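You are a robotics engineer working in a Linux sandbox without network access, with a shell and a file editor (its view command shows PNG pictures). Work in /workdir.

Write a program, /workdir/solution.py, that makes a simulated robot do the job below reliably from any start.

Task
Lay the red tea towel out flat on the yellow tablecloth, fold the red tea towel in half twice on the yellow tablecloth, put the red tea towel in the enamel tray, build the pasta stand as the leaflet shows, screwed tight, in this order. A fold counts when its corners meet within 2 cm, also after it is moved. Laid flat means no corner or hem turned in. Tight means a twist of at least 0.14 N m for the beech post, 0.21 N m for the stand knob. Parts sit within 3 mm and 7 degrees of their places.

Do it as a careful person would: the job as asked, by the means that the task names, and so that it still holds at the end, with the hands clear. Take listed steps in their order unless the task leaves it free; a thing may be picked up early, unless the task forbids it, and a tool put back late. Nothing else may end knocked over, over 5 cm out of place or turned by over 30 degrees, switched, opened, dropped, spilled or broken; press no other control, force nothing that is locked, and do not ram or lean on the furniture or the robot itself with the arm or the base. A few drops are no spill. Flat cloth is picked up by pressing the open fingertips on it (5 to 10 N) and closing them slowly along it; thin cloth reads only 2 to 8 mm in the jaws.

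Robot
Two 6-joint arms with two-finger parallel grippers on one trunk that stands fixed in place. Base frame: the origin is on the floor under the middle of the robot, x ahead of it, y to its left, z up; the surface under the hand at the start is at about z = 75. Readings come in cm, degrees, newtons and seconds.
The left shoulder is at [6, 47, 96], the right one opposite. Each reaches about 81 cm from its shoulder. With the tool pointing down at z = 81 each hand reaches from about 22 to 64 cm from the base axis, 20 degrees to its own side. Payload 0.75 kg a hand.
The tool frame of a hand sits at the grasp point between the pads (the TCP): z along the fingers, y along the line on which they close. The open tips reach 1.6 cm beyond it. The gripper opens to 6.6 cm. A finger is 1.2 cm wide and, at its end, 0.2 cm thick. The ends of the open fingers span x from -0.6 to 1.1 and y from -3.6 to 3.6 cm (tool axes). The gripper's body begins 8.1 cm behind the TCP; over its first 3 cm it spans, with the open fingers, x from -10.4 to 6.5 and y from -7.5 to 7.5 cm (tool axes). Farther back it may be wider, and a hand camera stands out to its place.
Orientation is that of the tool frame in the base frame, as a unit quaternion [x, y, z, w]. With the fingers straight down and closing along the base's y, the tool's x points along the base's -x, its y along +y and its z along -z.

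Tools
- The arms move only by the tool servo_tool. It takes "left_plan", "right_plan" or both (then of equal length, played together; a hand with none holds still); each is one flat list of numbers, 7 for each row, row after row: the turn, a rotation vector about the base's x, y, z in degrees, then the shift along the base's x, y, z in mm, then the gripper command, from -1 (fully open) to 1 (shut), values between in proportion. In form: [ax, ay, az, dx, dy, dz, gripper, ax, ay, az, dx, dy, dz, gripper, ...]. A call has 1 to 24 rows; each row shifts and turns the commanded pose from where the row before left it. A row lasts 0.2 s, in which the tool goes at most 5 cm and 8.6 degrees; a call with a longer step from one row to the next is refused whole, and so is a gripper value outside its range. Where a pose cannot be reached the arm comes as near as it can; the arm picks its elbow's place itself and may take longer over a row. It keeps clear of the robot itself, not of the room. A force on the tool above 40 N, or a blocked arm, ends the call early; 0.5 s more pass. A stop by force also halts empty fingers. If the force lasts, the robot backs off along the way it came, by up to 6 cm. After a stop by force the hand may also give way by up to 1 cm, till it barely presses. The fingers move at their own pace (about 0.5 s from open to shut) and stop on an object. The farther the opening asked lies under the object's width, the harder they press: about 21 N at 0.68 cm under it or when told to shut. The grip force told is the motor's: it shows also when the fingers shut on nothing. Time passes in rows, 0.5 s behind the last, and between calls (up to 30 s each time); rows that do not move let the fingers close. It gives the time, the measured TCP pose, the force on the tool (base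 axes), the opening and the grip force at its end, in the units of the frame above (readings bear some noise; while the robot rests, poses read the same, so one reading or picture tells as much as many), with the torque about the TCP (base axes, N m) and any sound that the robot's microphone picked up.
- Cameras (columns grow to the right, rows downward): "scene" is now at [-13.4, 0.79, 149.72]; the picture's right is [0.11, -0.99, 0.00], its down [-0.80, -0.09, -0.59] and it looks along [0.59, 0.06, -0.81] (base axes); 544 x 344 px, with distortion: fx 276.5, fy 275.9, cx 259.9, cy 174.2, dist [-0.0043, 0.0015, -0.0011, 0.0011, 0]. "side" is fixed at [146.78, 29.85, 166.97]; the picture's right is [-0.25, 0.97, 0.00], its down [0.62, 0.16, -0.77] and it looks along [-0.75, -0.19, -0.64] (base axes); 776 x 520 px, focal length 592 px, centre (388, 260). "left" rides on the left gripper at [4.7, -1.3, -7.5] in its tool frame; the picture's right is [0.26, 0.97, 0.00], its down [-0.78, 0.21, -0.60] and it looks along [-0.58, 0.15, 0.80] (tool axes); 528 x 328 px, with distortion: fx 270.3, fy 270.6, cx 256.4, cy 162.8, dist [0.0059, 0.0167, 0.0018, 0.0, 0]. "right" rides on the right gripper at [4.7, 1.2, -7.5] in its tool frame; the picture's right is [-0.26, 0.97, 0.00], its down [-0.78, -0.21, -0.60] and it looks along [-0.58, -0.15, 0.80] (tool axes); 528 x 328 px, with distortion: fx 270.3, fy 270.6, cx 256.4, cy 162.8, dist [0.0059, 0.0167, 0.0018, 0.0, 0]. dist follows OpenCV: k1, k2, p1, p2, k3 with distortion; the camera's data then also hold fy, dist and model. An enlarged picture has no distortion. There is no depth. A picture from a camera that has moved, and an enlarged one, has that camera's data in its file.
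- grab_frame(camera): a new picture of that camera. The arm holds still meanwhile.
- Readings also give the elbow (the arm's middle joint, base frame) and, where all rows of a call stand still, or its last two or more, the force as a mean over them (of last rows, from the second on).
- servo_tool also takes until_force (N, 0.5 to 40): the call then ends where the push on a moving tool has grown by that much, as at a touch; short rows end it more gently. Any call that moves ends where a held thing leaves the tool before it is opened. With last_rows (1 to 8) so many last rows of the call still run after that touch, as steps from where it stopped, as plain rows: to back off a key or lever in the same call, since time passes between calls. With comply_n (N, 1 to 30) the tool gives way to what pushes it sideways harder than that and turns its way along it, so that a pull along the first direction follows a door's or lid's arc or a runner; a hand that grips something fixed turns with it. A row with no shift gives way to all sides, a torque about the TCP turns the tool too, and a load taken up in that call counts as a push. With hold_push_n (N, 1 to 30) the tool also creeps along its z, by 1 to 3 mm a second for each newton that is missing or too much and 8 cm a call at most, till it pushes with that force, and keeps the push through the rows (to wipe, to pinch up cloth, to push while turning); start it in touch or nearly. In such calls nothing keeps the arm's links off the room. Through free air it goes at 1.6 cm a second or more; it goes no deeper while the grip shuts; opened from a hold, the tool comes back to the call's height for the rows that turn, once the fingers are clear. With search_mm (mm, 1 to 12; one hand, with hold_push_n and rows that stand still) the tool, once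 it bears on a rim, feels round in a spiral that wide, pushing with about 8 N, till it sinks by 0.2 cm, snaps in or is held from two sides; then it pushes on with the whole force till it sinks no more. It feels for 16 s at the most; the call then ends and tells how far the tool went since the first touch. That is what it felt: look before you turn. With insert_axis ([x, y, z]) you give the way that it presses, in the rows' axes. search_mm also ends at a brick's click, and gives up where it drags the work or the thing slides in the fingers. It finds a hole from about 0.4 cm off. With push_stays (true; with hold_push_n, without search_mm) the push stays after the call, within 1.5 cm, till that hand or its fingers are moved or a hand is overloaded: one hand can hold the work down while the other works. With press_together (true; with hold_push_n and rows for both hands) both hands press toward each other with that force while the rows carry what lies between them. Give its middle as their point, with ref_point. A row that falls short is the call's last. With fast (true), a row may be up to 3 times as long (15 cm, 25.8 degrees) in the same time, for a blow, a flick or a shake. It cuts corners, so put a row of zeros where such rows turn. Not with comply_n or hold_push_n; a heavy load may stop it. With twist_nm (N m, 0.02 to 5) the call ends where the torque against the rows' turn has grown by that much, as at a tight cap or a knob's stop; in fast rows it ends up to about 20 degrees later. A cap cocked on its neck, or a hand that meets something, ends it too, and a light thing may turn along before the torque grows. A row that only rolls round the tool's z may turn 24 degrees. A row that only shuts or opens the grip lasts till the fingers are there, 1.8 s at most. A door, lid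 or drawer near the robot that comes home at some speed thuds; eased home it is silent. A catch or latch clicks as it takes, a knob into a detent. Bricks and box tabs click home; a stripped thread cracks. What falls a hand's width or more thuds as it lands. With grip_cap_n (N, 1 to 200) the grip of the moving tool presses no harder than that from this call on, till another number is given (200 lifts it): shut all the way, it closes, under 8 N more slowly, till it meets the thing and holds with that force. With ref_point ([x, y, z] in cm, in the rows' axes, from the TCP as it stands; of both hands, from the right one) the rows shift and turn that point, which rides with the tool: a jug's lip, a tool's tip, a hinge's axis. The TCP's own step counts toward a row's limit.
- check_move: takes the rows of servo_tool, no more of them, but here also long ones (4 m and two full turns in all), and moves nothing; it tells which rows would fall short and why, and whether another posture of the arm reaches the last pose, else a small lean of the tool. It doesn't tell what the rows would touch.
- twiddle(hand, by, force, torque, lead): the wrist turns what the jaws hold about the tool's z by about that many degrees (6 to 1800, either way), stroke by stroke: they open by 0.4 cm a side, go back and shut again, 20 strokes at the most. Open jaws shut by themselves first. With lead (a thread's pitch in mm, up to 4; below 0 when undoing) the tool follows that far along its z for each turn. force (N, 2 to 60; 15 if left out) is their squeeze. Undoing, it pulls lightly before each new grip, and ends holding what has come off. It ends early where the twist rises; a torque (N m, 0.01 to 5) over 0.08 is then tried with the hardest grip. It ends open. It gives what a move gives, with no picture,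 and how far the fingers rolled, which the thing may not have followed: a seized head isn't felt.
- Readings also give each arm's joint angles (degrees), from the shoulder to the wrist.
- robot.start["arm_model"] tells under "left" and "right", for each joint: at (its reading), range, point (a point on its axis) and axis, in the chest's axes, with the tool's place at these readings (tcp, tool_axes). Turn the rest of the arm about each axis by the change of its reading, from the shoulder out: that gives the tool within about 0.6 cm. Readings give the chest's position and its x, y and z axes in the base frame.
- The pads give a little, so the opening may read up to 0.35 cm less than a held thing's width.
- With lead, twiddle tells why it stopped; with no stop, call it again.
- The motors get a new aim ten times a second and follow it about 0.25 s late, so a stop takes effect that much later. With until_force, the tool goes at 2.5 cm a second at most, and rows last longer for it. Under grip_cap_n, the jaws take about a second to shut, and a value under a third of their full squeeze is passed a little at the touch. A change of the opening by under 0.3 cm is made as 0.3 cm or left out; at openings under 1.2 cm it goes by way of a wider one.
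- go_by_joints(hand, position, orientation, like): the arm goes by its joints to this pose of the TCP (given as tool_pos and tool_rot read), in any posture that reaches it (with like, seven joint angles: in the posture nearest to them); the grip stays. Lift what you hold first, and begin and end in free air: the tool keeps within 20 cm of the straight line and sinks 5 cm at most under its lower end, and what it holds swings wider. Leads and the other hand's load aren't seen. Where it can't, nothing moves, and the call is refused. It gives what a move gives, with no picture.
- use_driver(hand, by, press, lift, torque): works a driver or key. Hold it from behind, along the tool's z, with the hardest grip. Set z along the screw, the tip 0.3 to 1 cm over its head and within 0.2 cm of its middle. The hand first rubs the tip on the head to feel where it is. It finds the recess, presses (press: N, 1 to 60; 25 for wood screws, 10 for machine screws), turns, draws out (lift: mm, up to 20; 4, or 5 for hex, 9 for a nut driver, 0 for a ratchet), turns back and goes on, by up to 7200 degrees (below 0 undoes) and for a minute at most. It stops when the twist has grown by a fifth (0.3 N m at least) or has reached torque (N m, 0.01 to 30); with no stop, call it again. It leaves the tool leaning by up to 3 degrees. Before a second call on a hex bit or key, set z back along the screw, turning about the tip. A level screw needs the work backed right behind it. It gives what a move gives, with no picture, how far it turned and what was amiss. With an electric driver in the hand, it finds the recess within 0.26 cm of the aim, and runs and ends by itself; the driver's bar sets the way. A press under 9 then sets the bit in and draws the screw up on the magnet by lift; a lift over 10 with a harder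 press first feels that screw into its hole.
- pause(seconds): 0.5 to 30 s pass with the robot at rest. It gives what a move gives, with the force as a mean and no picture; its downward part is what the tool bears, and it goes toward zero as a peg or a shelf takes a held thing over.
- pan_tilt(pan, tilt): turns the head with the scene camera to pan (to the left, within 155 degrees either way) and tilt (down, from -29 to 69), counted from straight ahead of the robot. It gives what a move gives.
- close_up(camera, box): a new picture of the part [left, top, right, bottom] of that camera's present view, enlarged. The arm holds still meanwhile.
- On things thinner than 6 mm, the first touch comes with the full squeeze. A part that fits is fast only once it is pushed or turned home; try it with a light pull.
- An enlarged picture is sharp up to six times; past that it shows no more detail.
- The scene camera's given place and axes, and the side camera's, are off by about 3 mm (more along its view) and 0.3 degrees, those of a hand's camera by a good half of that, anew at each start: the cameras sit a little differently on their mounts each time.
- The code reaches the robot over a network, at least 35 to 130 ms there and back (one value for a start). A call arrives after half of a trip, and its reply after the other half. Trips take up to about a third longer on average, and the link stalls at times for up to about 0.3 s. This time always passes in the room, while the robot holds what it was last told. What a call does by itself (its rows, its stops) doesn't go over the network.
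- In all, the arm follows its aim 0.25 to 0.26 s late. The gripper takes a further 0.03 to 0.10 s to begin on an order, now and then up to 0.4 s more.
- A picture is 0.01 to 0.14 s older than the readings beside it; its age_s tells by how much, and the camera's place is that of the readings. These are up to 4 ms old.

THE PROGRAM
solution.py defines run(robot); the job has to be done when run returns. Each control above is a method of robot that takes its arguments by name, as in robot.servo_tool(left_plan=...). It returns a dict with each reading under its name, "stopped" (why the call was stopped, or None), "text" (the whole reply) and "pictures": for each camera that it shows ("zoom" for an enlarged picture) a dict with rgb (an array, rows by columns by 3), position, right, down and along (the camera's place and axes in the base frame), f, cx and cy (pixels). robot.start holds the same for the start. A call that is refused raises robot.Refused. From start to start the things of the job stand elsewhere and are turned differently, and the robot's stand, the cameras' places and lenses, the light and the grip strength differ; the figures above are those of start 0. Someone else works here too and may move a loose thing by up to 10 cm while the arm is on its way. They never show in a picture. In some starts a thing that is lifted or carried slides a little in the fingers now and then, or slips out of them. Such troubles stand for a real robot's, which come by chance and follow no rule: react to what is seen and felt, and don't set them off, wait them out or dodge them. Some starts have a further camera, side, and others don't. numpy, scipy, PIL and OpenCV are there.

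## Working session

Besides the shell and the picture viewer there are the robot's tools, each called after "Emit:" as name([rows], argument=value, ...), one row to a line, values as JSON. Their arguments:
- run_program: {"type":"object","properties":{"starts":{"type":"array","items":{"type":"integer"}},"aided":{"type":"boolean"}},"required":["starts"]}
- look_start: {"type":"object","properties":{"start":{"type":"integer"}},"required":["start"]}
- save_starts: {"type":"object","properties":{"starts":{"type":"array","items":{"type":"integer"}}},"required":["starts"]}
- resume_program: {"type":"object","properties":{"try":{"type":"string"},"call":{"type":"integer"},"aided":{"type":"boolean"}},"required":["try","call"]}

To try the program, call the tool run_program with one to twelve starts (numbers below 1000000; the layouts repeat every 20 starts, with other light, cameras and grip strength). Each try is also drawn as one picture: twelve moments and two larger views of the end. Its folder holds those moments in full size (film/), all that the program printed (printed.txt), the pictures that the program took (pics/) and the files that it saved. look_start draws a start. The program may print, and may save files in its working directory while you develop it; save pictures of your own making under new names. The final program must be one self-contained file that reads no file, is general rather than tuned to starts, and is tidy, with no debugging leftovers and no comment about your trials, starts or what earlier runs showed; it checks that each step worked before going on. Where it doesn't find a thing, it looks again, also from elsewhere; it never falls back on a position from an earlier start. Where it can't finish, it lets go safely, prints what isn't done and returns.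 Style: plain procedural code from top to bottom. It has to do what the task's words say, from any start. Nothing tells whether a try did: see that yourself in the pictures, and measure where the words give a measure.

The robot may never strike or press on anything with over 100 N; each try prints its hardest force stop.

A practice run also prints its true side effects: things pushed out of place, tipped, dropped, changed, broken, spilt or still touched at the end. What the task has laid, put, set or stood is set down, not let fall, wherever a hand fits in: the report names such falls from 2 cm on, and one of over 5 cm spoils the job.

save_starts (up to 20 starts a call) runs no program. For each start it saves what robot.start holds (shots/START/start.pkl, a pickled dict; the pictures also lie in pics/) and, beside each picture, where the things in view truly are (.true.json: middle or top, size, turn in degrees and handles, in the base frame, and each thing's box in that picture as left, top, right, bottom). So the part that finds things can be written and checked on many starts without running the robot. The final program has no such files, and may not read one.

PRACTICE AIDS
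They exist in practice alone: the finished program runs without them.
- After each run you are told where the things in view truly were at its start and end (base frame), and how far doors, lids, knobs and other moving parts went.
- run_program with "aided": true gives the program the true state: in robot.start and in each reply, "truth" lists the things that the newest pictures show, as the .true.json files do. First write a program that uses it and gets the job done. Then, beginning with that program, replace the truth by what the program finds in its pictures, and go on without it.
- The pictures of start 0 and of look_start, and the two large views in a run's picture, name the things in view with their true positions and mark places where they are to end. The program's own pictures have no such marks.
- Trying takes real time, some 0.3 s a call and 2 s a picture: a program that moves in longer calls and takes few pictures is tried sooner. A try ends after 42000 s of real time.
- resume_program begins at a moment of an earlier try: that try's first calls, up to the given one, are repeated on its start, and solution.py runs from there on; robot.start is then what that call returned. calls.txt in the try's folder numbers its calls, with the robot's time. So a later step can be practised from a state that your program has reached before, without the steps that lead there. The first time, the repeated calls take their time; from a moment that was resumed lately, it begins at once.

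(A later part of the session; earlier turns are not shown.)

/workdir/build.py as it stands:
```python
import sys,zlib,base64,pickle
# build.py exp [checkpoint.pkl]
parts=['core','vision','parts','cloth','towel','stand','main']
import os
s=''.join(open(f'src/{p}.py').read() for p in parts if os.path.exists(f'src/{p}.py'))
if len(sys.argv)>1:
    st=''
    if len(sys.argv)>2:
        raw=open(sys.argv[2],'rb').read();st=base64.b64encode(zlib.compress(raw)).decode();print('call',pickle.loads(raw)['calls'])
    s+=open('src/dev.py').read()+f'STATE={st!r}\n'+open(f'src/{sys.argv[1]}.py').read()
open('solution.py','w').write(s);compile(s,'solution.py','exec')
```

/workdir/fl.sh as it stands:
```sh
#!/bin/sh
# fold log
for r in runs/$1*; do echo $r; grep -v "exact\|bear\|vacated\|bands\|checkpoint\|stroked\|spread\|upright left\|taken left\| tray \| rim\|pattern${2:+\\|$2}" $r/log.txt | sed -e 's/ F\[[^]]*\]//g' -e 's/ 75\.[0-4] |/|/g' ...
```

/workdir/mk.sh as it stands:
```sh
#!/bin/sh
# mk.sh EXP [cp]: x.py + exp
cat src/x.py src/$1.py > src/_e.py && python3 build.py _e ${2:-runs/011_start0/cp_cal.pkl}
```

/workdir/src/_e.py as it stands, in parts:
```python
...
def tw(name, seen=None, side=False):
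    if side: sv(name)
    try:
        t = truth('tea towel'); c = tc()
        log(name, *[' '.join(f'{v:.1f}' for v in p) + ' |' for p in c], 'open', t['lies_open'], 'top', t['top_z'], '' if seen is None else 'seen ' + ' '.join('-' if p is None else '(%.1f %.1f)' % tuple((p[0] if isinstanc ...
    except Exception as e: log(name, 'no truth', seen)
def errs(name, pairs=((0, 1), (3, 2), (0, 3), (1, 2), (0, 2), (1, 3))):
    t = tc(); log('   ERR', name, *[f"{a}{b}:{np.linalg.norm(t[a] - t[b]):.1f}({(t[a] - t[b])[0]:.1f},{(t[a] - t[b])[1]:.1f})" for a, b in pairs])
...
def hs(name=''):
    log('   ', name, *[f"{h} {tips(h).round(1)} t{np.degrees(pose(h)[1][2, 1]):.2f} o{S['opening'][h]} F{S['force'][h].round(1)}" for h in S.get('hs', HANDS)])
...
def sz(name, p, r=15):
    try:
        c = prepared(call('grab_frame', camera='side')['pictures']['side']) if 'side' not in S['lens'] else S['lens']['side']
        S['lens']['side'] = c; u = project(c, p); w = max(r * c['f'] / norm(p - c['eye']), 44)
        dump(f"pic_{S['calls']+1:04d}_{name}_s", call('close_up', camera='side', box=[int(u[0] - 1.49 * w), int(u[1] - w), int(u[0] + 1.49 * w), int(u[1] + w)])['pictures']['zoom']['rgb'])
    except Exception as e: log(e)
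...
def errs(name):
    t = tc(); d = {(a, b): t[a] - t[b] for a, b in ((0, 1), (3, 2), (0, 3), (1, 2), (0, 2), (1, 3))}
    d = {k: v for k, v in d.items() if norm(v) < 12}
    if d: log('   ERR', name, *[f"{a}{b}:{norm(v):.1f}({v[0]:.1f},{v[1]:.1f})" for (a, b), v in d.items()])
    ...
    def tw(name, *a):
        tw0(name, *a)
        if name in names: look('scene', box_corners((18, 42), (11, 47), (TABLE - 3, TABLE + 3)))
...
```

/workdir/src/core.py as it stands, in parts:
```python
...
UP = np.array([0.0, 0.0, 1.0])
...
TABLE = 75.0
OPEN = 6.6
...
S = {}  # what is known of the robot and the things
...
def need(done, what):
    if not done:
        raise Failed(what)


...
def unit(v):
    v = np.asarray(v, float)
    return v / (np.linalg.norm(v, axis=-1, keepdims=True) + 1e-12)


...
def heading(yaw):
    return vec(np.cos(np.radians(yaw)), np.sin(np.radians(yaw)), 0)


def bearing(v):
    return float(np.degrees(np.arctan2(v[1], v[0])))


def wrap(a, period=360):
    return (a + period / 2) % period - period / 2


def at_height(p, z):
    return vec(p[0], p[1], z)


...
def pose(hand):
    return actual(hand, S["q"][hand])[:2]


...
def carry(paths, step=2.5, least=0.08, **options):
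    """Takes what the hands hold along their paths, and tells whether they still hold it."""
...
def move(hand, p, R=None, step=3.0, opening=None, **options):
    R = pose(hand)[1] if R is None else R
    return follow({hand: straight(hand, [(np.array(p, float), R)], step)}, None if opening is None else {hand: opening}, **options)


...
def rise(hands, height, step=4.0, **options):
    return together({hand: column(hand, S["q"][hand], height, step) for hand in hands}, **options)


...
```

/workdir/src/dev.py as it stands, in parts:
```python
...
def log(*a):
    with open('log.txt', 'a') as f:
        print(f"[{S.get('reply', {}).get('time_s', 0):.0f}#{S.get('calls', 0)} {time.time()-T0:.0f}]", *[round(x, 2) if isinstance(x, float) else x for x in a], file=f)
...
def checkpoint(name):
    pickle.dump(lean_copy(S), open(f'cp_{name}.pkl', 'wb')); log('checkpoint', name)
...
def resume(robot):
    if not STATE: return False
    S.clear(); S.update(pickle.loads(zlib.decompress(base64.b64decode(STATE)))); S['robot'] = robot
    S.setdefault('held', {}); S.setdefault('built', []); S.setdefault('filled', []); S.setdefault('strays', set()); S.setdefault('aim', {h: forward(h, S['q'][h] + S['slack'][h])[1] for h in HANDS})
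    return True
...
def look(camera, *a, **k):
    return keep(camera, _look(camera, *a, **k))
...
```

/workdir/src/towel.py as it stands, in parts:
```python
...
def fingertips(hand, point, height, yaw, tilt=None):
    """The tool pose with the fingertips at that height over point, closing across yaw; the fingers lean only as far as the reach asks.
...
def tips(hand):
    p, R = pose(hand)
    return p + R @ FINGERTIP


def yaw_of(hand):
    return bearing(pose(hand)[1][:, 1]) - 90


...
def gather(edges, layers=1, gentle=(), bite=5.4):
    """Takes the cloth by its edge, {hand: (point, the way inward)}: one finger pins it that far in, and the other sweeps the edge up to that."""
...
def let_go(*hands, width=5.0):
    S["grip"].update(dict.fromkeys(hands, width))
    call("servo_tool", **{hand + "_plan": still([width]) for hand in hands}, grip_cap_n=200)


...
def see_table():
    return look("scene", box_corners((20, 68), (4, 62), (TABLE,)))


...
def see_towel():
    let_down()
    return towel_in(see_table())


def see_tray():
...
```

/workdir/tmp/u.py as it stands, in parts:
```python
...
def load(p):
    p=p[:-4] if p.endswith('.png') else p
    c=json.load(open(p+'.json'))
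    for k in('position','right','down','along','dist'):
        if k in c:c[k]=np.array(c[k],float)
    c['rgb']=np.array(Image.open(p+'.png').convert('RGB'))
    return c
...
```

```bash
cd /workdir && cat src/dev.py src/x.py src/e50.py src/e34.py src/t1.py
```

```text
import pickle, base64, zlib, traceback, time
np.set_printoptions(precision=2, suppress=True, linewidth=200)
T0 = time.time()
def log(*a):
    with open('log.txt', 'a') as f:
        print(f"[{S.get('reply', {}).get('time_s', 0):.0f}#{S.get('calls', 0)} {time.time()-T0:.0f}]", *[round(x, 2) if isinstance(x, float) else x for x in a], file=f)
def lean_copy(x):
    if isinstance(x, dict):
        return {k: lean_copy(v) for k, v in x.items() if k not in ('robot', 'pictures', 'truth') and not isinstance(k, tuple) and not (k == 'rgb' and 'eye' in x)}
    if isinstance(x, list): return [lean_copy(v) for v in x]
    return x
def checkpoint(name):
    pickle.dump(lean_copy(S), open(f'cp_{name}.pkl', 'wb')); log('checkpoint', name)
def dump(name, x):
    pickle.dump(x, open(name + '.pkl', 'wb'))
LIMIT = 900
def call(name, **args):
    if time.time() - T0 > LIMIT: checkpoint('limit'); raise RuntimeError('time limit')
    r = track(note(getattr(S["robot"], name)(**args)), args)
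    S['calls'] = S.get('calls', 0) + 1
    if 'truth' in r: S['truth'] = r['truth']
    if r.get('stopped'): log('  stopped:', name, str(r['stopped'])[:150])
    return r
def truth(name=None):
    t = S['truth']; t = t['things'] if isinstance(t, dict) else t
    return t if name is None else next((o for o in t if name in o['name']), None)
def resume(robot):
    if not STATE: return False
    S.clear(); S.update(pickle.loads(zlib.decompress(base64.b64decode(STATE)))); S['robot'] = robot
    S.setdefault('held', {}); S.setdefault('built', []); S.setdefault('filled', []); S.setdefault('strays', set()); S.setdefault('aim', {h: forward(h, S['q'][h] + S['slack'][h])[1] for h in HANDS})
    return True
def keep(name, pic):
    dump(f"pic_{S['calls']:04d}_{name}", {k: v for k, v in pic.items() if not isinstance(k, tuple)})
    return pic
_look = look
def look(camera, *a, **k):
    return keep(camera, _look(camera, *a, **k))
_follow = follow
def follow(ways, *a, **k):
    before = {h: (S['q'][h].copy(), S['slack'][h].copy()) for h in ways}
    r = _follow(ways, *a, **k)
    with open('moves.pkl', 'ab') as f:
        pickle.dump((S['calls'], before, {h: np.array(w) for h, w in ways.items()}, {h: (S['q'][h], S['slack'][h], S['force'][h], r[h + '_moment']) for h in ways}, k), f)
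    return r
def text2(r):
    for l in r['text'].split('\n'):
        if any(k in l.lower() for k in ('sound', 'click', 'crack', 'thud', 'heard')): log('   |', l[:200])
def begin(robot, hands=HANDS):
    if resume(robot): return
    setup(robot); mount_cameras(robot.start); survey()
    log({k: v[0] for k, v in S['parts'].items()})
    for hand in hands:
        r = calibrate(hand, VIEWS[hand]); log(hand, len(r) // 6, S['errors'][hand], float(np.sqrt((r ** 2).mean())))
        park(hand)
    checkpoint('cal')
OFF = vec(0.4, 0.25, 0)
def tc():
    t = truth('tea towel'); c = np.array(t['own_corners'])[[1, 2, 3, 0]] + OFF
    return c
def tw(name, seen=None, side=False):
    if side: sv(name)
    try:
        t = truth('tea towel'); c = tc()
        log(name, *[' '.join(f'{v:.1f}' for v in p) + ' |' for p in c], 'open', t['lies_open'], 'top', t['top_z'], '' if seen is None else 'seen ' + ' '.join('-' if p is None else '(%.1f %.1f)' % tuple((p[0] if isinstance(p, tuple) else p)[:2]) for p in seen))
    except Exception as e: log(name, 'no truth', seen)
def errs(name, pairs=((0, 1), (3, 2), (0, 3), (1, 2), (0, 2), (1, 3))):
    t = tc(); log('   ERR', name, *[f"{a}{b}:{np.linalg.norm(t[a] - t[b]):.1f}({(t[a] - t[b])[0]:.1f},{(t[a] - t[b])[1]:.1f})" for a, b in pairs])
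def sv(name):
    if not S.get('noside'):
        try: dump(f"pic_{S['calls']+1:04d}_{name}_s", call('close_up', camera='side', box=[330, 130, 690, 371])['pictures']['zoom']['rgb'])
        except Exception as e: log(e)
def hs(name=''):
    log('   ', name, *[f"{h} {tips(h).round(1)} t{np.degrees(pose(h)[1][2, 1]):.2f} o{S['opening'][h]} F{S['force'][h].round(1)}" for h in S.get('hs', HANDS)])
def fresh(robot):
    old = pickle.loads(zlib.decompress(base64.b64decode(STATE)))
    setup(robot); mount_cameras(robot.start)
    for k in ('errors', 'mount', 'parts'): S[k] = old[k]
    follow(lines({'left': [(shoulder('left') + vec(27, 12, 3), tool(20))], 'right': [(shoulder('right') + vec(22, 33, 3), tool(50))]}, 4.5)); point_head(8, 50)
def again(robot, calls):
    # resume at any call: calibration from the stored state, readings from robot.start
    resume(robot); note(robot.start); S['calls'] = calls
    for h in HANDS:
        S['slack'][h] = np.zeros(6); S['grip'][h] = 0 if S['opening'][h] < 1.5 else S['opening'][h]
def tp(name):
    if name == 'rod':
        h = truth('hub'); rods = [o for o in S['truth'] if 'rod' in o['name'] and o['centre'][2] > 80]
        return h and log('   rods', *[f"{bearing(vec(*o['centre']) - h['centre']):.0f}:{ROD + FACE - apart(o['centre'], h['centre']):.2f}/{o['tilt']}" for o in rods])
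    for o in S['truth']:
        if name in o['name']: log('   true', o['name'], np.array(o['centre']) + OFF, {k: v for k, v in o.items() if k not in ('name', 'centre', 'size', 'box')})
def sz(name, p, r=15):
    try:
        c = prepared(call('grab_frame', camera='side')['pictures']['side']) if 'side' not in S['lens'] else S['lens']['side']
        S['lens']['side'] = c; u = project(c, p); w = max(r * c['f'] / norm(p - c['eye']), 44)
        dump(f"pic_{S['calls']+1:04d}_{name}_s", call('close_up', camera='side', box=[int(u[0] - 1.49 * w), int(u[1] - w), int(u[0] + 1.49 * w), int(u[1] + w)])['pictures']['zoom']['rgb'])
    except Exception as e: log(e)
def text(r): log('   |', ' '.join(l for l in r['text'].split('\n') if not any(k in l for k in ('_tool_', 'elbow', 'joint', 'chest', 'head pan', 'time_s', 'right_')))[:600])
def top_check(pattern, lengths, over):
    c = see_towel()['corners']; total = lengths - 2 * (c[1:3, 0] - S['edge'] + 0.5)
    sides, top = overhang([b[::-1] for b in pattern], total - 0.7 - over)
    log('TOP', top, 'bottom', over, 'total', total, 'sides', sides[:, 1])
def errs(name):
    t = tc(); d = {(a, b): t[a] - t[b] for a, b in ((0, 1), (3, 2), (0, 3), (1, 2), (0, 2), (1, 3))}
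    d = {k: v for k, v in d.items() if norm(v) < 12}
    if d: log('   ERR', name, *[f"{a}{b}:{norm(v):.1f}({v[0]:.1f},{v[1]:.1f})" for (a, b), v in d.items()])
def close2(drifts, push, gentle):
    for _ in range(3):
        openings = np.linspace(max(S["opening"][hand] for hand in drifts), 1.9, 9)
        if bear({hand: sum((row((ORIGIN, LEVEL), ((a - b) * drift, LEVEL), b) for a, b in zip(openings, openings[1:])), []) for hand, drift in drifts.items()}, push):
            break
    follow(lines({hand: [(pose(hand)[0] + 0.3 * UP, pose(hand)[1])] for hand in drifts}), rest=0)
    S["grip"].update(dict.fromkeys(drifts, 0))
    call("servo_tool", **{hand + "_plan": still([0]) for hand in drifts})
    hs('shut')
def errs(name):
    t = tc(); d = {(a, b): t[a] - t[b] for a, b in ((0, 1), (3, 2), (0, 3), (1, 2), (0, 2), (1, 3))}
    d = {k: v for k, v in d.items() if norm(v) < 12}
    if d: log('   ERR', name, *[f"{a}{b}:{norm(v):.1f}({v[0]:.1f},{v[1]:.1f},{v[2]:.1f})" for (a, b), v in d.items()])
def film(*names):
    global tw
    tw0 = tw
    def tw(name, *a):
        tw0(name, *a)
        if name in names: look('scene', box_corners((18, 42), (11, 47), (TABLE - 3, TABLE + 3)))
def put(bite=6.1):
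    c = see_towel()["corners"]; middle, yaw = see_tray(); ahead, side = heading(yaw + 90), heading(yaw)
    slide(c, middle + 9.5 * side - 13 * ahead, wrap(yaw + 180 - bearing(c[2] - c[1])))
    c = see_towel()["corners"]; errs('turned'); checkpoint('near')
    out = np.cross(unit(c[3] - c[2]), UP); log(bearing(out))
    gather({"left": (c[2:].mean(0) - 1.1 * out, -out)}, 4, bite=bite)
    hs('pinched'); errs('gathered')
    start, y0 = at_height(tips("left"), TABLE), yaw_of('left')
    y1 = y0 + wrap(bearing(ahead) - bearing(out)); end = middle + 3.5 * ahead
    for path in (((0, 1.5), (0.1, 4), (0.3, 5), (0.6, 5)), ((0.85, 4.5), (1, 2.2))):
        need(carry({"left": [fingertips("left", start + t * (end - start), h, y0 + t * (y1 - y0)) for t, h in path]}, 1.2, rest=1), "the towel slipped from the hand")
        hs('carried'); errs('carried'); tw('carried')
    see_table()
    let_go("left", width=3.5)
    rise(["left"], TABLE + 10, rest=0)
    middle, yaw = see_tray()
    tw('in'); errs('in'); checkpoint('in'); sz('in', middle, 13)
    S['towel'] = rectangle(middle, yaw, (5, 5))
    for k in range(2):
        t = tc() + vec(-0.7, -0.5, 0); corner = vec(t[:, 0].min(), t[:, 1].min(), TABLE + 0.4)
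        even_up(corner, ahead, side); tw('j')
    see_tray(); sz('in', middle, 13)
def run(robot):
    resume(robot)
    try: put()
    except Failed as e: log('FAILED', e)
LIMIT = 1200
def run(robot):
    resume(robot); S["board"] += np.random.uniform(-0.05, 0.05)
    try:
        fold_once(); c = see_towel()['corners']; errs('F1'); log('SIDES', sides_of(c)); checkpoint('fold1')
        turn_round(); c = see_towel()['corners']; errs('TURNED'); checkpoint('turned')
        fold_again(); c = see_towel()['corners']; errs('F2'); log('SIDES', sides_of(c)); checkpoint('fold2')
    except Failed as e: log('FAILED', e)

def build_stand(): pass
_attempt = attempt
def attempt(step, *a, tries=3):
    return _attempt(step, *a, tries=1 if step is fold_and_stow else 4 if step is lay_flat else tries)
```

```bash
cd /workdir && cat src/cloth.py; sed -n 325,342p src/towel.py
```

```text
# ---------------------------------------------------------------- seeing the towel

AREA, CELL = ((16, 80), (-2, 76)), 0.2
TOWEL = (38.0, 28.0)
TRAY, RIM = (24.6, 19.1), 2.9


def disc(radius):
    n = 2 * int(round(radius / CELL)) + 1
    return cv2.getStructuringElement(cv2.MORPH_ELLIPSE, (n, n))


def cells(points):
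    """Rows and columns in a map of the area."""
    return (np.asarray(points)[..., :2] - vec(AREA[0][0], AREA[1][0])) / CELL


def places(cells, z=TABLE):
    xy = np.asarray(cells) * CELL + vec(AREA[0][0], AREA[1][0])
    return np.concatenate([xy, np.full_like(xy[..., :1], z)], -1)


def largest(mask):
    """The outline of the largest patch of a map, as rows and columns."""
    outlines = cv2.findContours(mask.astype(np.uint8), cv2.RETR_EXTERNAL, cv2.CHAIN_APPROX_NONE)[0]
    return max(outlines, key=cv2.contourArea)[:, 0, ::-1] if outlines else np.zeros((0, 2), int)


def filled(outline, like):
    return cv2.fillPoly(np.zeros(like.shape[:2], np.uint8), [np.round(outline[:, ::-1]).astype(np.int32)], 1) > 0


def tints(rgb, shown):
    """How much redder, bluer and lighter than the tablecloth each place is."""
    r, g, b = np.log(cv2.GaussianBlur(rgb.astype(np.float32) + 6, (0, 0), 0.7)).transpose(2, 0, 1)
    yellow = shown & (r - g < 0.35) & (g - b > 0.2) & (r > 4.7)
    return [c - np.median(c[yellow if yellow.any() else shown]) for c in (r - g, b - g, r)]


def table_map(pic, z=TABLE + 0.2):
    """Maps of where the picture shows the towel and the bare tablecloth."""
    rgb, _, shown = top_view(pic, z, CELL, AREA)
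    redder, bluer, lighter = tints(rgb, shown)
    red = shown & (redder > 0.3) & (bluer > 0.12) & (lighter > -1.1)
    checks = largest(cv2.morphologyEx(red.astype(np.uint8), cv2.MORPH_CLOSE, disc(1.3)))
    towel = np.zeros_like(red)
    if len(checks) > 40:
        core = filled(checks, red)
        near = cv2.dilate(core.astype(np.uint8), disc(1.8)) > 0
        usual = np.median(bluer[core])
        pale = (bluer > 0.55 * usual) & (bluer < usual + 0.09) & (lighter > -0.33)
        towel = filled(largest(cv2.morphologyEx((core | near & pale).astype(np.uint8), cv2.MORPH_OPEN, disc(0.2))), red)
    bare = shown & (abs(redder) < 0.2) & (bluer < 0.13 + 0.25 * np.minimum(lighter, 0))
    return dict(towel=towel, bare=bare, shown=shown, rgb=rgb, tints=(redder, bluer, lighter))


def four_corners(outline):
    """The four points of an outline that span the most of it, counter-clockwise from above."""
    hull = outline[ConvexHull(outline).vertices].astype(float)
    gap = hull[None] - hull[:, None]
    side = gap[:, :, None, 0] * gap[:, None, :, 1] - gap[:, :, None, 1] * gap[:, None, :, 0]
    a, c = np.unravel_index(np.argmax(side.max(2) - side.min(2)), side.shape[:2])
    return hull[[a, side[a, c].argmin(), c, side[a, c].argmax()]]


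def corner_at(outline, guess, a, b):
    """The corner near guess whose edges leave it along a and b, and how much of its tip is missing; or None."""
    near = outline[np.linalg.norm(outline - guess, axis=1) < 10]
    if len(near) < 30:
        return None
    tip, sides = near[np.argmin(near @ (a + b))], []
    for along, inward in ((a, b), (b, a)):
        far, off = (outline - tip) @ along, (outline - tip) @ inward
        on = (far > 3) & (far < 8) & (abs(off) < 3)
        if on.sum() < 12:
            return None
        slope, first = np.polyfit(far[on], off[on], 1)
        sides.append((tip + first * inward, along + slope * inward))
    (p, u), (q, v) = sides
    corner = p + u * np.linalg.lstsq(np.c_[u, -v], q - p, rcond=None)[0][0]
    return corner, np.linalg.norm(near - corner, axis=1).min()


def sharp_corners(outline, corners):
    """The corners of a four-sided outline more exactly, and the most that is missing of their tips."""
    found = [corner_at(outline, corners[k], unit(corners[k - 1] - corners[k]), unit(corners[k - 3] - corners[k])) or (corners[k], 9.0) for k in range(4)]
    return np.array([p if cut < 2 else corner for (p, cut), corner in zip(found, corners)]), max(cut for _, cut in found)


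def sides_of(corners):
    return np.linalg.norm(np.roll(corners, -1, 0) - corners, axis=1)


def free_area(m):
    """Where the table begins along x, and where the board with the stand's parts ends along y."""
    _, bluer, lighter = m["tints"]
    seen = m["shown"] & ~(cv2.dilate(m["towel"].astype(np.uint8), disc(1.0)) > 0)
    found = []
    for axis, tint, box in ((0, lighter, ((17, 8), (30, 60))), (1, lighter / 3 - bluer, ((30, -1), (56, 20)))):
        (top, left), (bottom, right) = cells(box).astype(int)
        steps = np.ma.masked_array(cv2.Sobel(cv2.GaussianBlur(tint, (0, 0), 1.5), -1, axis, 1 - axis), ~seen)[top:bottom, left:right]
        found.append(box[0][axis] + CELL * np.argmax(steps.filled(0).mean(1 - axis)) + 0.3)
    return found


def rim_near(blue, outline):
    """How well the tray's rim fits the blue places round that outline, and the tray's middle and the way its length points."""
    box = cv2.boxPoints(cv2.minAreaRect(outline.astype(np.float32)))
    best = at_height(places(box.mean(0)), TABLE), wrap(bearing(max(box[1] - box[0], box[2] - box[1], key=norm)), 180)
    for step in (0.5, 0.15):
        line = np.arange(-6, 7) * step
        tries = [(best[0] + vec(x, y, 0), best[1] + 2 * a) for x in line for y in line for a in line[::2]]
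        scores = sample(cv2.GaussianBlur(blue, (0, 0), 0.8 * step / CELL), cells([border(*t, TRAY, 2) for t in tries])[..., ::-1]).mean(1)
        best = tries[np.argmax(scores)]
    return scores.max(), best


def tray_in(pic):
    """The middle of the tray, empty or with the towel in it, and the way its length points; or None."""
    m = table_map(pic, TABLE + RIM)
    redder, bluer, lighter = m["tints"]
    white = m["shown"] & (bluer > 0.2) & (redder < 0.02) & (lighter > -0.45) & ~m["towel"]
    found = [(0.04, None)]
    for dish in (white.astype(np.uint8), cv2.morphologyEx((white | m["towel"]).astype(np.uint8), cv2.MORPH_CLOSE, disc(1.5))):
        outline = largest(cv2.morphologyEx(dish, cv2.MORPH_OPEN, disc(1.5)))
        if len(outline) > 200 and (filled(outline, white) & white).sum() > 60 / CELL ** 2:
            blue = bluer - redder - np.median((bluer - redder)[filled(outline, white) & white])
            found.append(rim_near(np.clip(blue, 0, 0.2) * ~m["towel"], outline))
    log('rim', [round(float(f[0]), 3) for f in found])
    return max(found, key=lambda f: f[0])[1]


def rectangle(middle, yaw, size):
    """Corners counter-clockwise from the near right one."""
    return middle + np.array([a * size[0] * heading(yaw) + b * size[1] * heading(yaw + 90) for a, b in ((-1, -1), (1, -1), (1, 1), (-1, 1))]) / 2


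def border(middle, yaw, size, gap=0.0):
    """Points along the sides of a rectangle, but not within gap of its corners."""
    corners = rectangle(middle, yaw, size)
    ends = [(a + gap * unit(b - a), b - gap * unit(b - a)) for a, b in zip(corners, np.roll(corners, -1, 0))]
    return np.vstack([np.linspace(a, b, 14) for a, b in ends])


def stripes(pic, edge, way, length):
    """How pale and how blue five bands are, at each mm of that length from the line between two points on."""
    start = at_height(edge[0], TABLE + 0.2) + np.outer(np.linspace(0.04, 0.96, 100), edge[1] - edge[0])
    grid = start + np.arange(0, length, 0.1)[:, None, None] * way
    r, g, b = np.log(sample(pic["rgb"].astype(np.float32) + 6, project(pic, grid))).reshape(len(grid), 5, -1, 3).mean(2).T
    return g - r, b - g


def pattern_of(towel):
    """The towel's pattern in five bands, each from its far edge to its near one."""
    c = towel["corners"]
    way = unit(c[0] + c[3] - c[1] - c[2])
    pattern = []
    for pale, blue in zip(*stripes(towel["pic"], c[1:3] - 3 * way, way, sides_of(c)[::2].max() + 6)):
        off = np.r_[np.flatnonzero(blue < (blue[:8].mean() + np.median(blue)) / 2), 0, len(blue)]
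        pattern.append(pale[off[off < 80].max() + 1:off[off > len(blue) - 80].min()].copy())
    log('pattern', [len(band) for band in pattern])
    return pattern


def place_in(pattern, piece, guess):
    """Where, near guess, a piece of the pattern begins at the right and at the left side."""
    found = {}
    for band, beside in ((2, None), (1, 2), (0, 1), (3, 2), (4, 3)):
        match = cv2.matchTemplate(pattern[band].copy(), piece[band].copy(), cv2.TM_CCOEFF_NORMED).ravel()
        found[band] = 0.1 * np.argmax(match - 0.1 * (0.1 * np.arange(len(match)) - found.get(beside, guess)) ** 2)
    log('bands', vec(*[found[k] for k in range(5)]), 'guess', guess)
    return vec(found[0], found[4])
    S["twist"] = dict.fromkeys(HANDS, 0)
    ways = dict(right=((tips("right"), 4), (on_table(6, 4), 26), (on_table(4.5, 2.5), 31)), left=((on_table(41, 14), 8), (on_table(36, 20), 26), (on_table(24, 34), 31)))
    need(carry({hand: [fingertips(hand, *at, 95) for at in way] for hand, way in ways.items()}), "the towel slipped from a hand")
    both([raised(level_pair(4.5, 2.5, 39), 0, 31)], rest=5)
    sv('diag')
    both([raised(level_pair(4.5, 2.5, span), x, height) for span, x, height in ((39, 0, 25), (39, 9, 14), (33, 17, 6))])
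    let_go("left")
    aside("left")
    gather(dict(left=tip_of(towel_in(see_table()), heading(215))), 1, HANDS)
    hs('pinched')
    need(carry({"left": [fingertips("left", tips("left") + vec(4, 3, 0), 8, 100)]}), "the towel slipped from the hand")


def fling_out():
    """Hangs the towel by the edge that the hands hold and swings it out onto the tablecloth, so that this edge falls over the table's."""
    pair = level_pair(3.7, 3, min(apart(*both_tips()), 20))
    both([raised(pair, 8, 14), raised(pair, 8, 28), raised(pair, 0, 37.5)], 3.5)
    pair[1] = pair[0] + vec(-1, spread(TOWEL[1] - 3.5), 0)
```

```bash
cd /workdir
for d in runs/076_* runs/073_*; do echo $d $(tail -1 $d/log.txt | cut -c1-30) $(stat -c %y $d/log.txt | cut -c12-19) $(stat -c %y $d/calls.txt | cut -c12-19); done; cat fs.sh; cat tmp/vv.py tmp/nl.py; python3 -c "
import pickle
s=pickle.load(open('shots/0/start.pkl','rb'));print(s['arm_model']['left'])"
```

```text
runs/076_start2 [332#202 565] checkpoint faile 22:29:16 00:00:00
runs/076_start3 [462#274 860] checkpoint faile 22:34:12 00:00:00
runs/073_start1 [244#142 314] checkpoint faile 21:32:01 00:00:00
#!/bin/sh
# shortest fold log
./fl.sh $1 'slide\| seen \| sides \|ERR now\| lean \|shut left\|ERR drawn\|drawn left\| out ' | sed -e 's/left //' -e 's/right //'
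# vv.py COLS W run:pattern ... : raw pictures of several runs
import sys,pickle,glob,numpy as np,cv2,os
os.path.exists("/workdir/tmp/m.png") and os.remove("/workdir/tmp/m.png")
cols,W=int(sys.argv[1]),int(sys.argv[2]);ims=[]
for a in sys.argv[3:]:
    r,n,*sl=a.split(':',2);fs=sorted(glob.glob(f'/workdir/runs/{r}*/pic_*{n}.pkl'))
    for f in eval(f"fs[{sl[0]}]") if sl else fs:
        p=pickle.load(open(f,'rb'));p=p['rgb'] if isinstance(p,dict) else p
        im=cv2.resize(np.ascontiguousarray(p[...,::-1]).astype(np.uint8),(W,int(W*.64)),interpolation=cv2.INTER_AREA);cv2.putText(im,r+' '+os.path.basename(f)[4:-4],(4,14),0,.5,(255,0,0));ims.append(im)
while len(ims)%cols: ims.append(ims[0]*0)
cv2.imwrite('/workdir/tmp/m.png',np.vstack([np.hstack(ims[i:i+cols]) for i in range(0,len(ims),cols)]))
# top views with a 5 cm grid: nl.py COLS CELL x0,x1,y0,y1 run:name ...
import sys,pickle,glob,numpy as np,cv2
import os; os.path.exists("/workdir/tmp/m.png") and os.remove("/workdir/tmp/m.png")
ns={};exec(open('/workdir/src/core.py').read()+open('/workdir/src/vision.py').read()+open('/workdir/src/parts.py').read(),ns)
ims=[];cols=int(sys.argv[1]);cell=float(sys.argv[2]);x0,x1,y0,y1=eval(sys.argv[3])
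for a in sys.argv[4:]:
    r,n=a.split(':');f=sorted(glob.glob(f'/workdir/runs/{r}*/pic_*{n}.pkl'))[0];p=pickle.load(open(f,'rb'))
    rgb=ns['top_view'](p,75.2,cell,((x0,x1),(y0,y1)))[0]
    im=np.ascontiguousarray(rgb[::-1,::-1,::-1]).astype(np.uint8);cv2.putText(im,a,(30,14),0,.5,(255,0,0))
    for x in range((x0//5+1)*5,x1,5):
        cv2.putText(im,str(x),(0,int((x1-x)/cell)+4),0,.35,(0,0,0))
        for y in range((y0//5+1)*5,y1,5): cv2.circle(im,(int((y1-y)/cell),int((x1-x)/cell)),1,(255,0,0),-1)
    for y in range((y0//5+1)*5,y1,5): cv2.putText(im,str(y),(int((y1-y)/cell)-6,im.shape[0]-3),0,.35,(0,200,0))
    ims.append(im)
while len(ims)%cols: ims.append(ims[0]*0)
cv2.imwrite('/workdir/tmp/m.png',np.vstack([np.hstack(ims[i:i+cols]) for i in range(0,len(ims),cols)]))
{'at': [28.67, 1.0, 0.0, 89.05, 0.14, 90.66, 28.62], 'range': [[-175.0, 175.0], [-104.0, 70.0], [0.0, 0.0], [2.0, 178.0], [-175.0, 175.0], [-105.0, 126.0], [-175.0, 175.0]], 'point': [[6.0, 47.0, -4.8], [6.0, 47.0, 0.0], [6.0, 47.0, 0.0], [11.69, 43.89, 29.89], [29.23, 34.3, 29.87], [38.01, 29.5, 29.86], [37.88, 29.54, 19.39]], 'axis': [[0.0, 0.0, -1.0], [0.4797, 0.8774, 0.0], [0.0, 0.0, 0.0], [0.4797, 0.8774, 0.0], [-0.8774, 0.4797, 0.0009], [0.4797, 0.8774, -0.0024], [0.012, -0.0039, 0.9999]], 'slides': [False, False, False, False, False, False, False], 'tcp': [37.78, 29.58, 9.89], 'tool_axes': [[-0.9999, 0.0, 0.0112], [0.0001, 1.0, 0.0039], [-0.0112, 0.0039, -0.9999]]}
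```

View /workdir/start0/pics/000_side.png

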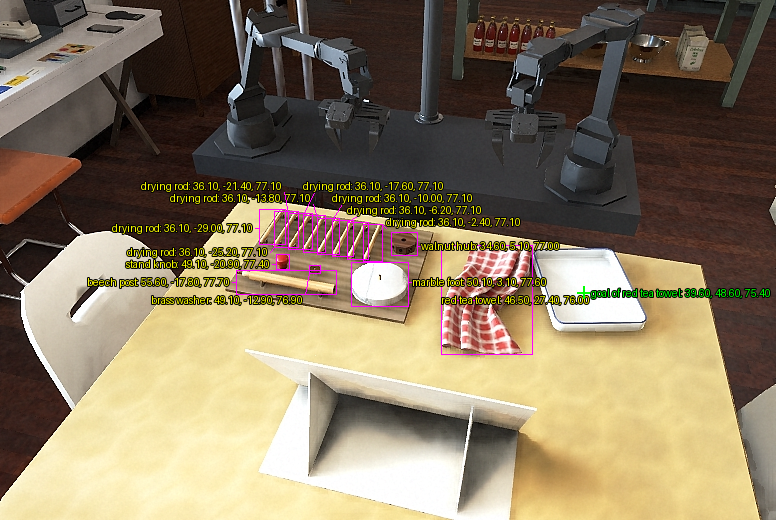

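```bash
cd /workdir && ./fs.sh 119 | cut -c1-220 | tail -32 | head -20; ls runs/119*/pic* | tail -14; python3 tmp/nl.py 3 0.07 17,45,9,42 119:0279_scene 125:0281_scene 125:0290_scene 2>&1 | tail -1; ls runs/125*/pic*
```

```text
runs/119_start3
#274 pressed [26.3 31.3 75.3] o4.14 [ 26.5 -11.6 93.5] o0.0
#274 ERR pressed 01:0.4(-0.1,0.4,0.0) 32:2.4(1.8,1.0,1.2) 03:2.4(-1.9,0.5,-1.3) 12:1.1(0.0,1.1,-0.1) 02:1.5(-0.1,1.5,-0.1) 13:2.2(-1.8,0.1,-1.3)
#274 pressed 24.0 33.5| 24.1 33.0| 24.1 31.9| 25.9 33.0 76.4| 
#275 jogged [26.2 31.2 75.3] o2.97 [ 26.5 -11.6 93.5] o0.0
#275 ERR jogged 01:0.4(0.0,0.4,0.0) 32:2.2(0.9,0.8,1.9) 03:2.3(-1.0,0.7,-2.0) 12:1.1(-0.1,1.1,-0.1) 02:1.5(-0.1,1.5,-0.1) 13:2.3(-1.0,0.3,-2.0)
#275 jogged 24.5 33.4| 24.5 33.0| 24.6 31.9| 25.5 32.6 77.1| 
#279 ERR J 01:0.6(0.1,0.4,-0.5) 32:1.3(0.8,0.6,0.8) 03:1.6(-0.7,0.7,-1.3) 12:0.9(0.0,0.9,0.0) 02:1.4(0.1,1.3,-0.5) 13:1.2(-0.8,0.3,-0.8)
#279 [15.56 18.89 13.35 18.03]
#287 pressed [32.7 23.2 75. ] o6.54 [ 26.5 -11.6 93.5] o0.0
#288 pinched [29.7 23. 75.1] o0.78 [ 26.5 -11.6 93.5] o0.0
#288 ERR gathered 01:0.7(0.2,0.4,-0.5) 32:2.2(2.0,0.5,0.8) 03:2.5(-1.9,0.9,-1.3) 12:1.0(-0.1,1.0,0.0) 02:1.5(0.1,1.4,-0.5) 13:2.3(-2.1,0.5,-0.8)
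#288 gathered 24.0 33.8| 23.8 33.4 75.6|23.9 32.4 75.6|25.9 32.9 76.4| 
#290 carried [44.9 52.8 89.8] o0.54 [ 26.5 -11.6 93.5] o0.0
#290 ERR carried 01:3.2(1.1,2.1,-2.1) 32:6.0(-1.9,-2.2,5.3) 03:9.3(1.8,4.1,-8.1) 12:1.4(-1.2,-0.2,-0.7) 02:3.4(-0.1,1.9,-2.8) 13:6.4(0.7,2.0,-6.0)
#290 carried 38.0 53.0 79.1|36.9 50.9 81.2|38.1 51.0 81.9|36.2 48.9 87.2| 
#293 carried [45.1 60.8 77.1] o0.54 [ 26.5 -11.6 93.5] o0.0
#293 ERR carried 01:1.8(0.2,1.8,-0.2) 32:4.6(-2.4,3.9,-0.2) 03:3.4(2.0,-2.7,-0.3) 12:0.9(-0.6,-0.6,-0.3) 02:1.4(-0.4,1.2,-0.5) 13:4.8(1.8,-4.5,-0.1)
#293 carried 38.0 53.6 75.5|37.8 51.9 75.7|38.4 52.5 76.0|36.0 56.4 75.8| 
#300 in 38.1 53.2 75.5|37.7 51.6 75.6|38.4 52.1 76.0|36.0 55.8 75.8| 
330_zoom.json
330_zoom.png
338_side.json
338_side.png
339_zoom.json
339_zoom.png
341_zoom.json
341_zoom.png
346_zoom.json
346_zoom.png
347_zoom.json
347_zoom.png
348_zoom.json
348_zoom.png
IndexError: list index out of range
runs/125_start3/pic_0280_scene.pkl
runs/125_start3/pic_0281_scene.pkl
runs/125_start3/pic_0283_scene.pkl
runs/125_start3/pic_0291_scene.pkl
runs/125_start3/pic_0293_scene.pkl
runs/125_start3/pic_0299_scene.pkl
runs/125_start3/pic_0303_scene.pkl
runs/125_start3/pic_0305_in_s.pkl
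runs/125_start3/pic_0307_scene.pkl
runs/125_start3/pic_0314_scene.pkl
runs/125_start3/pic_0322_scene.pkl
runs/125_start3/pic_0323_in_s.pkl

runs/125_start3/pics:
328_zoom.json
328_zoom.png
329_zoom.json
329_zoom.png
330_zoom.json
330_zoom.png
332_zoom.json
332_zoom.png
340_zoom.json
340_zoom.png
342_zoom.json
342_zoom.png
349_zoom.json
349_zoom.png
353_zoom.json
353_zoom.png
354_side.json
354_side.png
355_zoom.json
355_zoom.png
357_zoom.json
357_zoom.png
365_zoom.json
365_zoom.png
373_zoom.json
373_zoom.png
374_zoom.json
374_zoom.png
```

```bash
cd /workdir && cat > src/e51.py <<'E'
def put(bite=5.6, share=0.4):
    c = see_towel()["corners"]; middle, yaw = see_tray(); ahead = heading(yaw)
    errs('start')
    out = np.cross(unit(c[3] - c[2]), UP); log(bearing(out), c[:, :2].ravel())
    gather({"left": (c[3] + share * (c[2] - c[3]), -out)}, 4, bite=bite)
    hs('pinched'); errs('gathered'); tw('gathered'); sz('g', tips('left'), 9); look('left')
    start, y0 = at_height(tips("left"), TABLE), yaw_of('left')
    y1 = y0 + wrap(bearing(ahead) - bearing(out))
    up = [(start - back * out, height, y0) for back, height in ((0, 2), (1.5, 7), (5, 13), (8, 21))] + [(middle - 9 * ahead, 21, y1)]
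    down = [(middle + by * ahead, height, y1) for by, height in ((-9, 17), (-6, 14.5), (-1, 11), (3.5, 6.5), (6, 2.2))]
    for path in (up[:2], up[2:], down[:3], down[3:]):
        need(carry({"left": [fingertips("left", *at) for at in path]}, 1.5, rest=2), "the towel slipped from the hand")
        hs('carried'); errs('carried'); tw('carried'); sz('c', tips('left') - min(7, tips('left')[2] - TABLE) * UP, 13)
    see_table()
    let_go("left", width=3.5)
    move("left", pose("left")[0] + 1.5 * ahead + UP, rest=0)
    rise(["left"], TABLE + 10, rest=0)
    middle, yaw = see_tray()
    tw('in'); errs('in'); checkpoint('in'); sz('in', middle, 13)
def run(robot):
    resume(robot); S['hs'] = ['left']
    try: put()
    except Failed as e: log('FAILED', e)
E
./mk.sh e51 runs/119_start3/cp_fold2.pkl; cat fl.sh
```

```text
call 279
#!/bin/sh
# fold log
for r in runs/$1*; do echo $r; grep -v "exact\|bear\|vacated\|bands\|checkpoint\|stroked\|spread\|upright left\|taken left\| tray \| rim\|pattern${2:+\\|$2}" $r/log.txt | sed -e 's/ F\[[^]]*\]//g' -e 's/ 75\.[0-4] |/|/g' -e 's/ | */|/g' -e 's/  */ /g' -e 's/ *open [0-9.]* top [0-9.]*//' -e 's/^\[[0-9]*\(#[0-9]*\) [0-9]*\]/\1/' -e 's/ t-\?[0-9.]* o/ o/g' | cut -c1-150; cat $r/printed.txt | tail -3; done
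```

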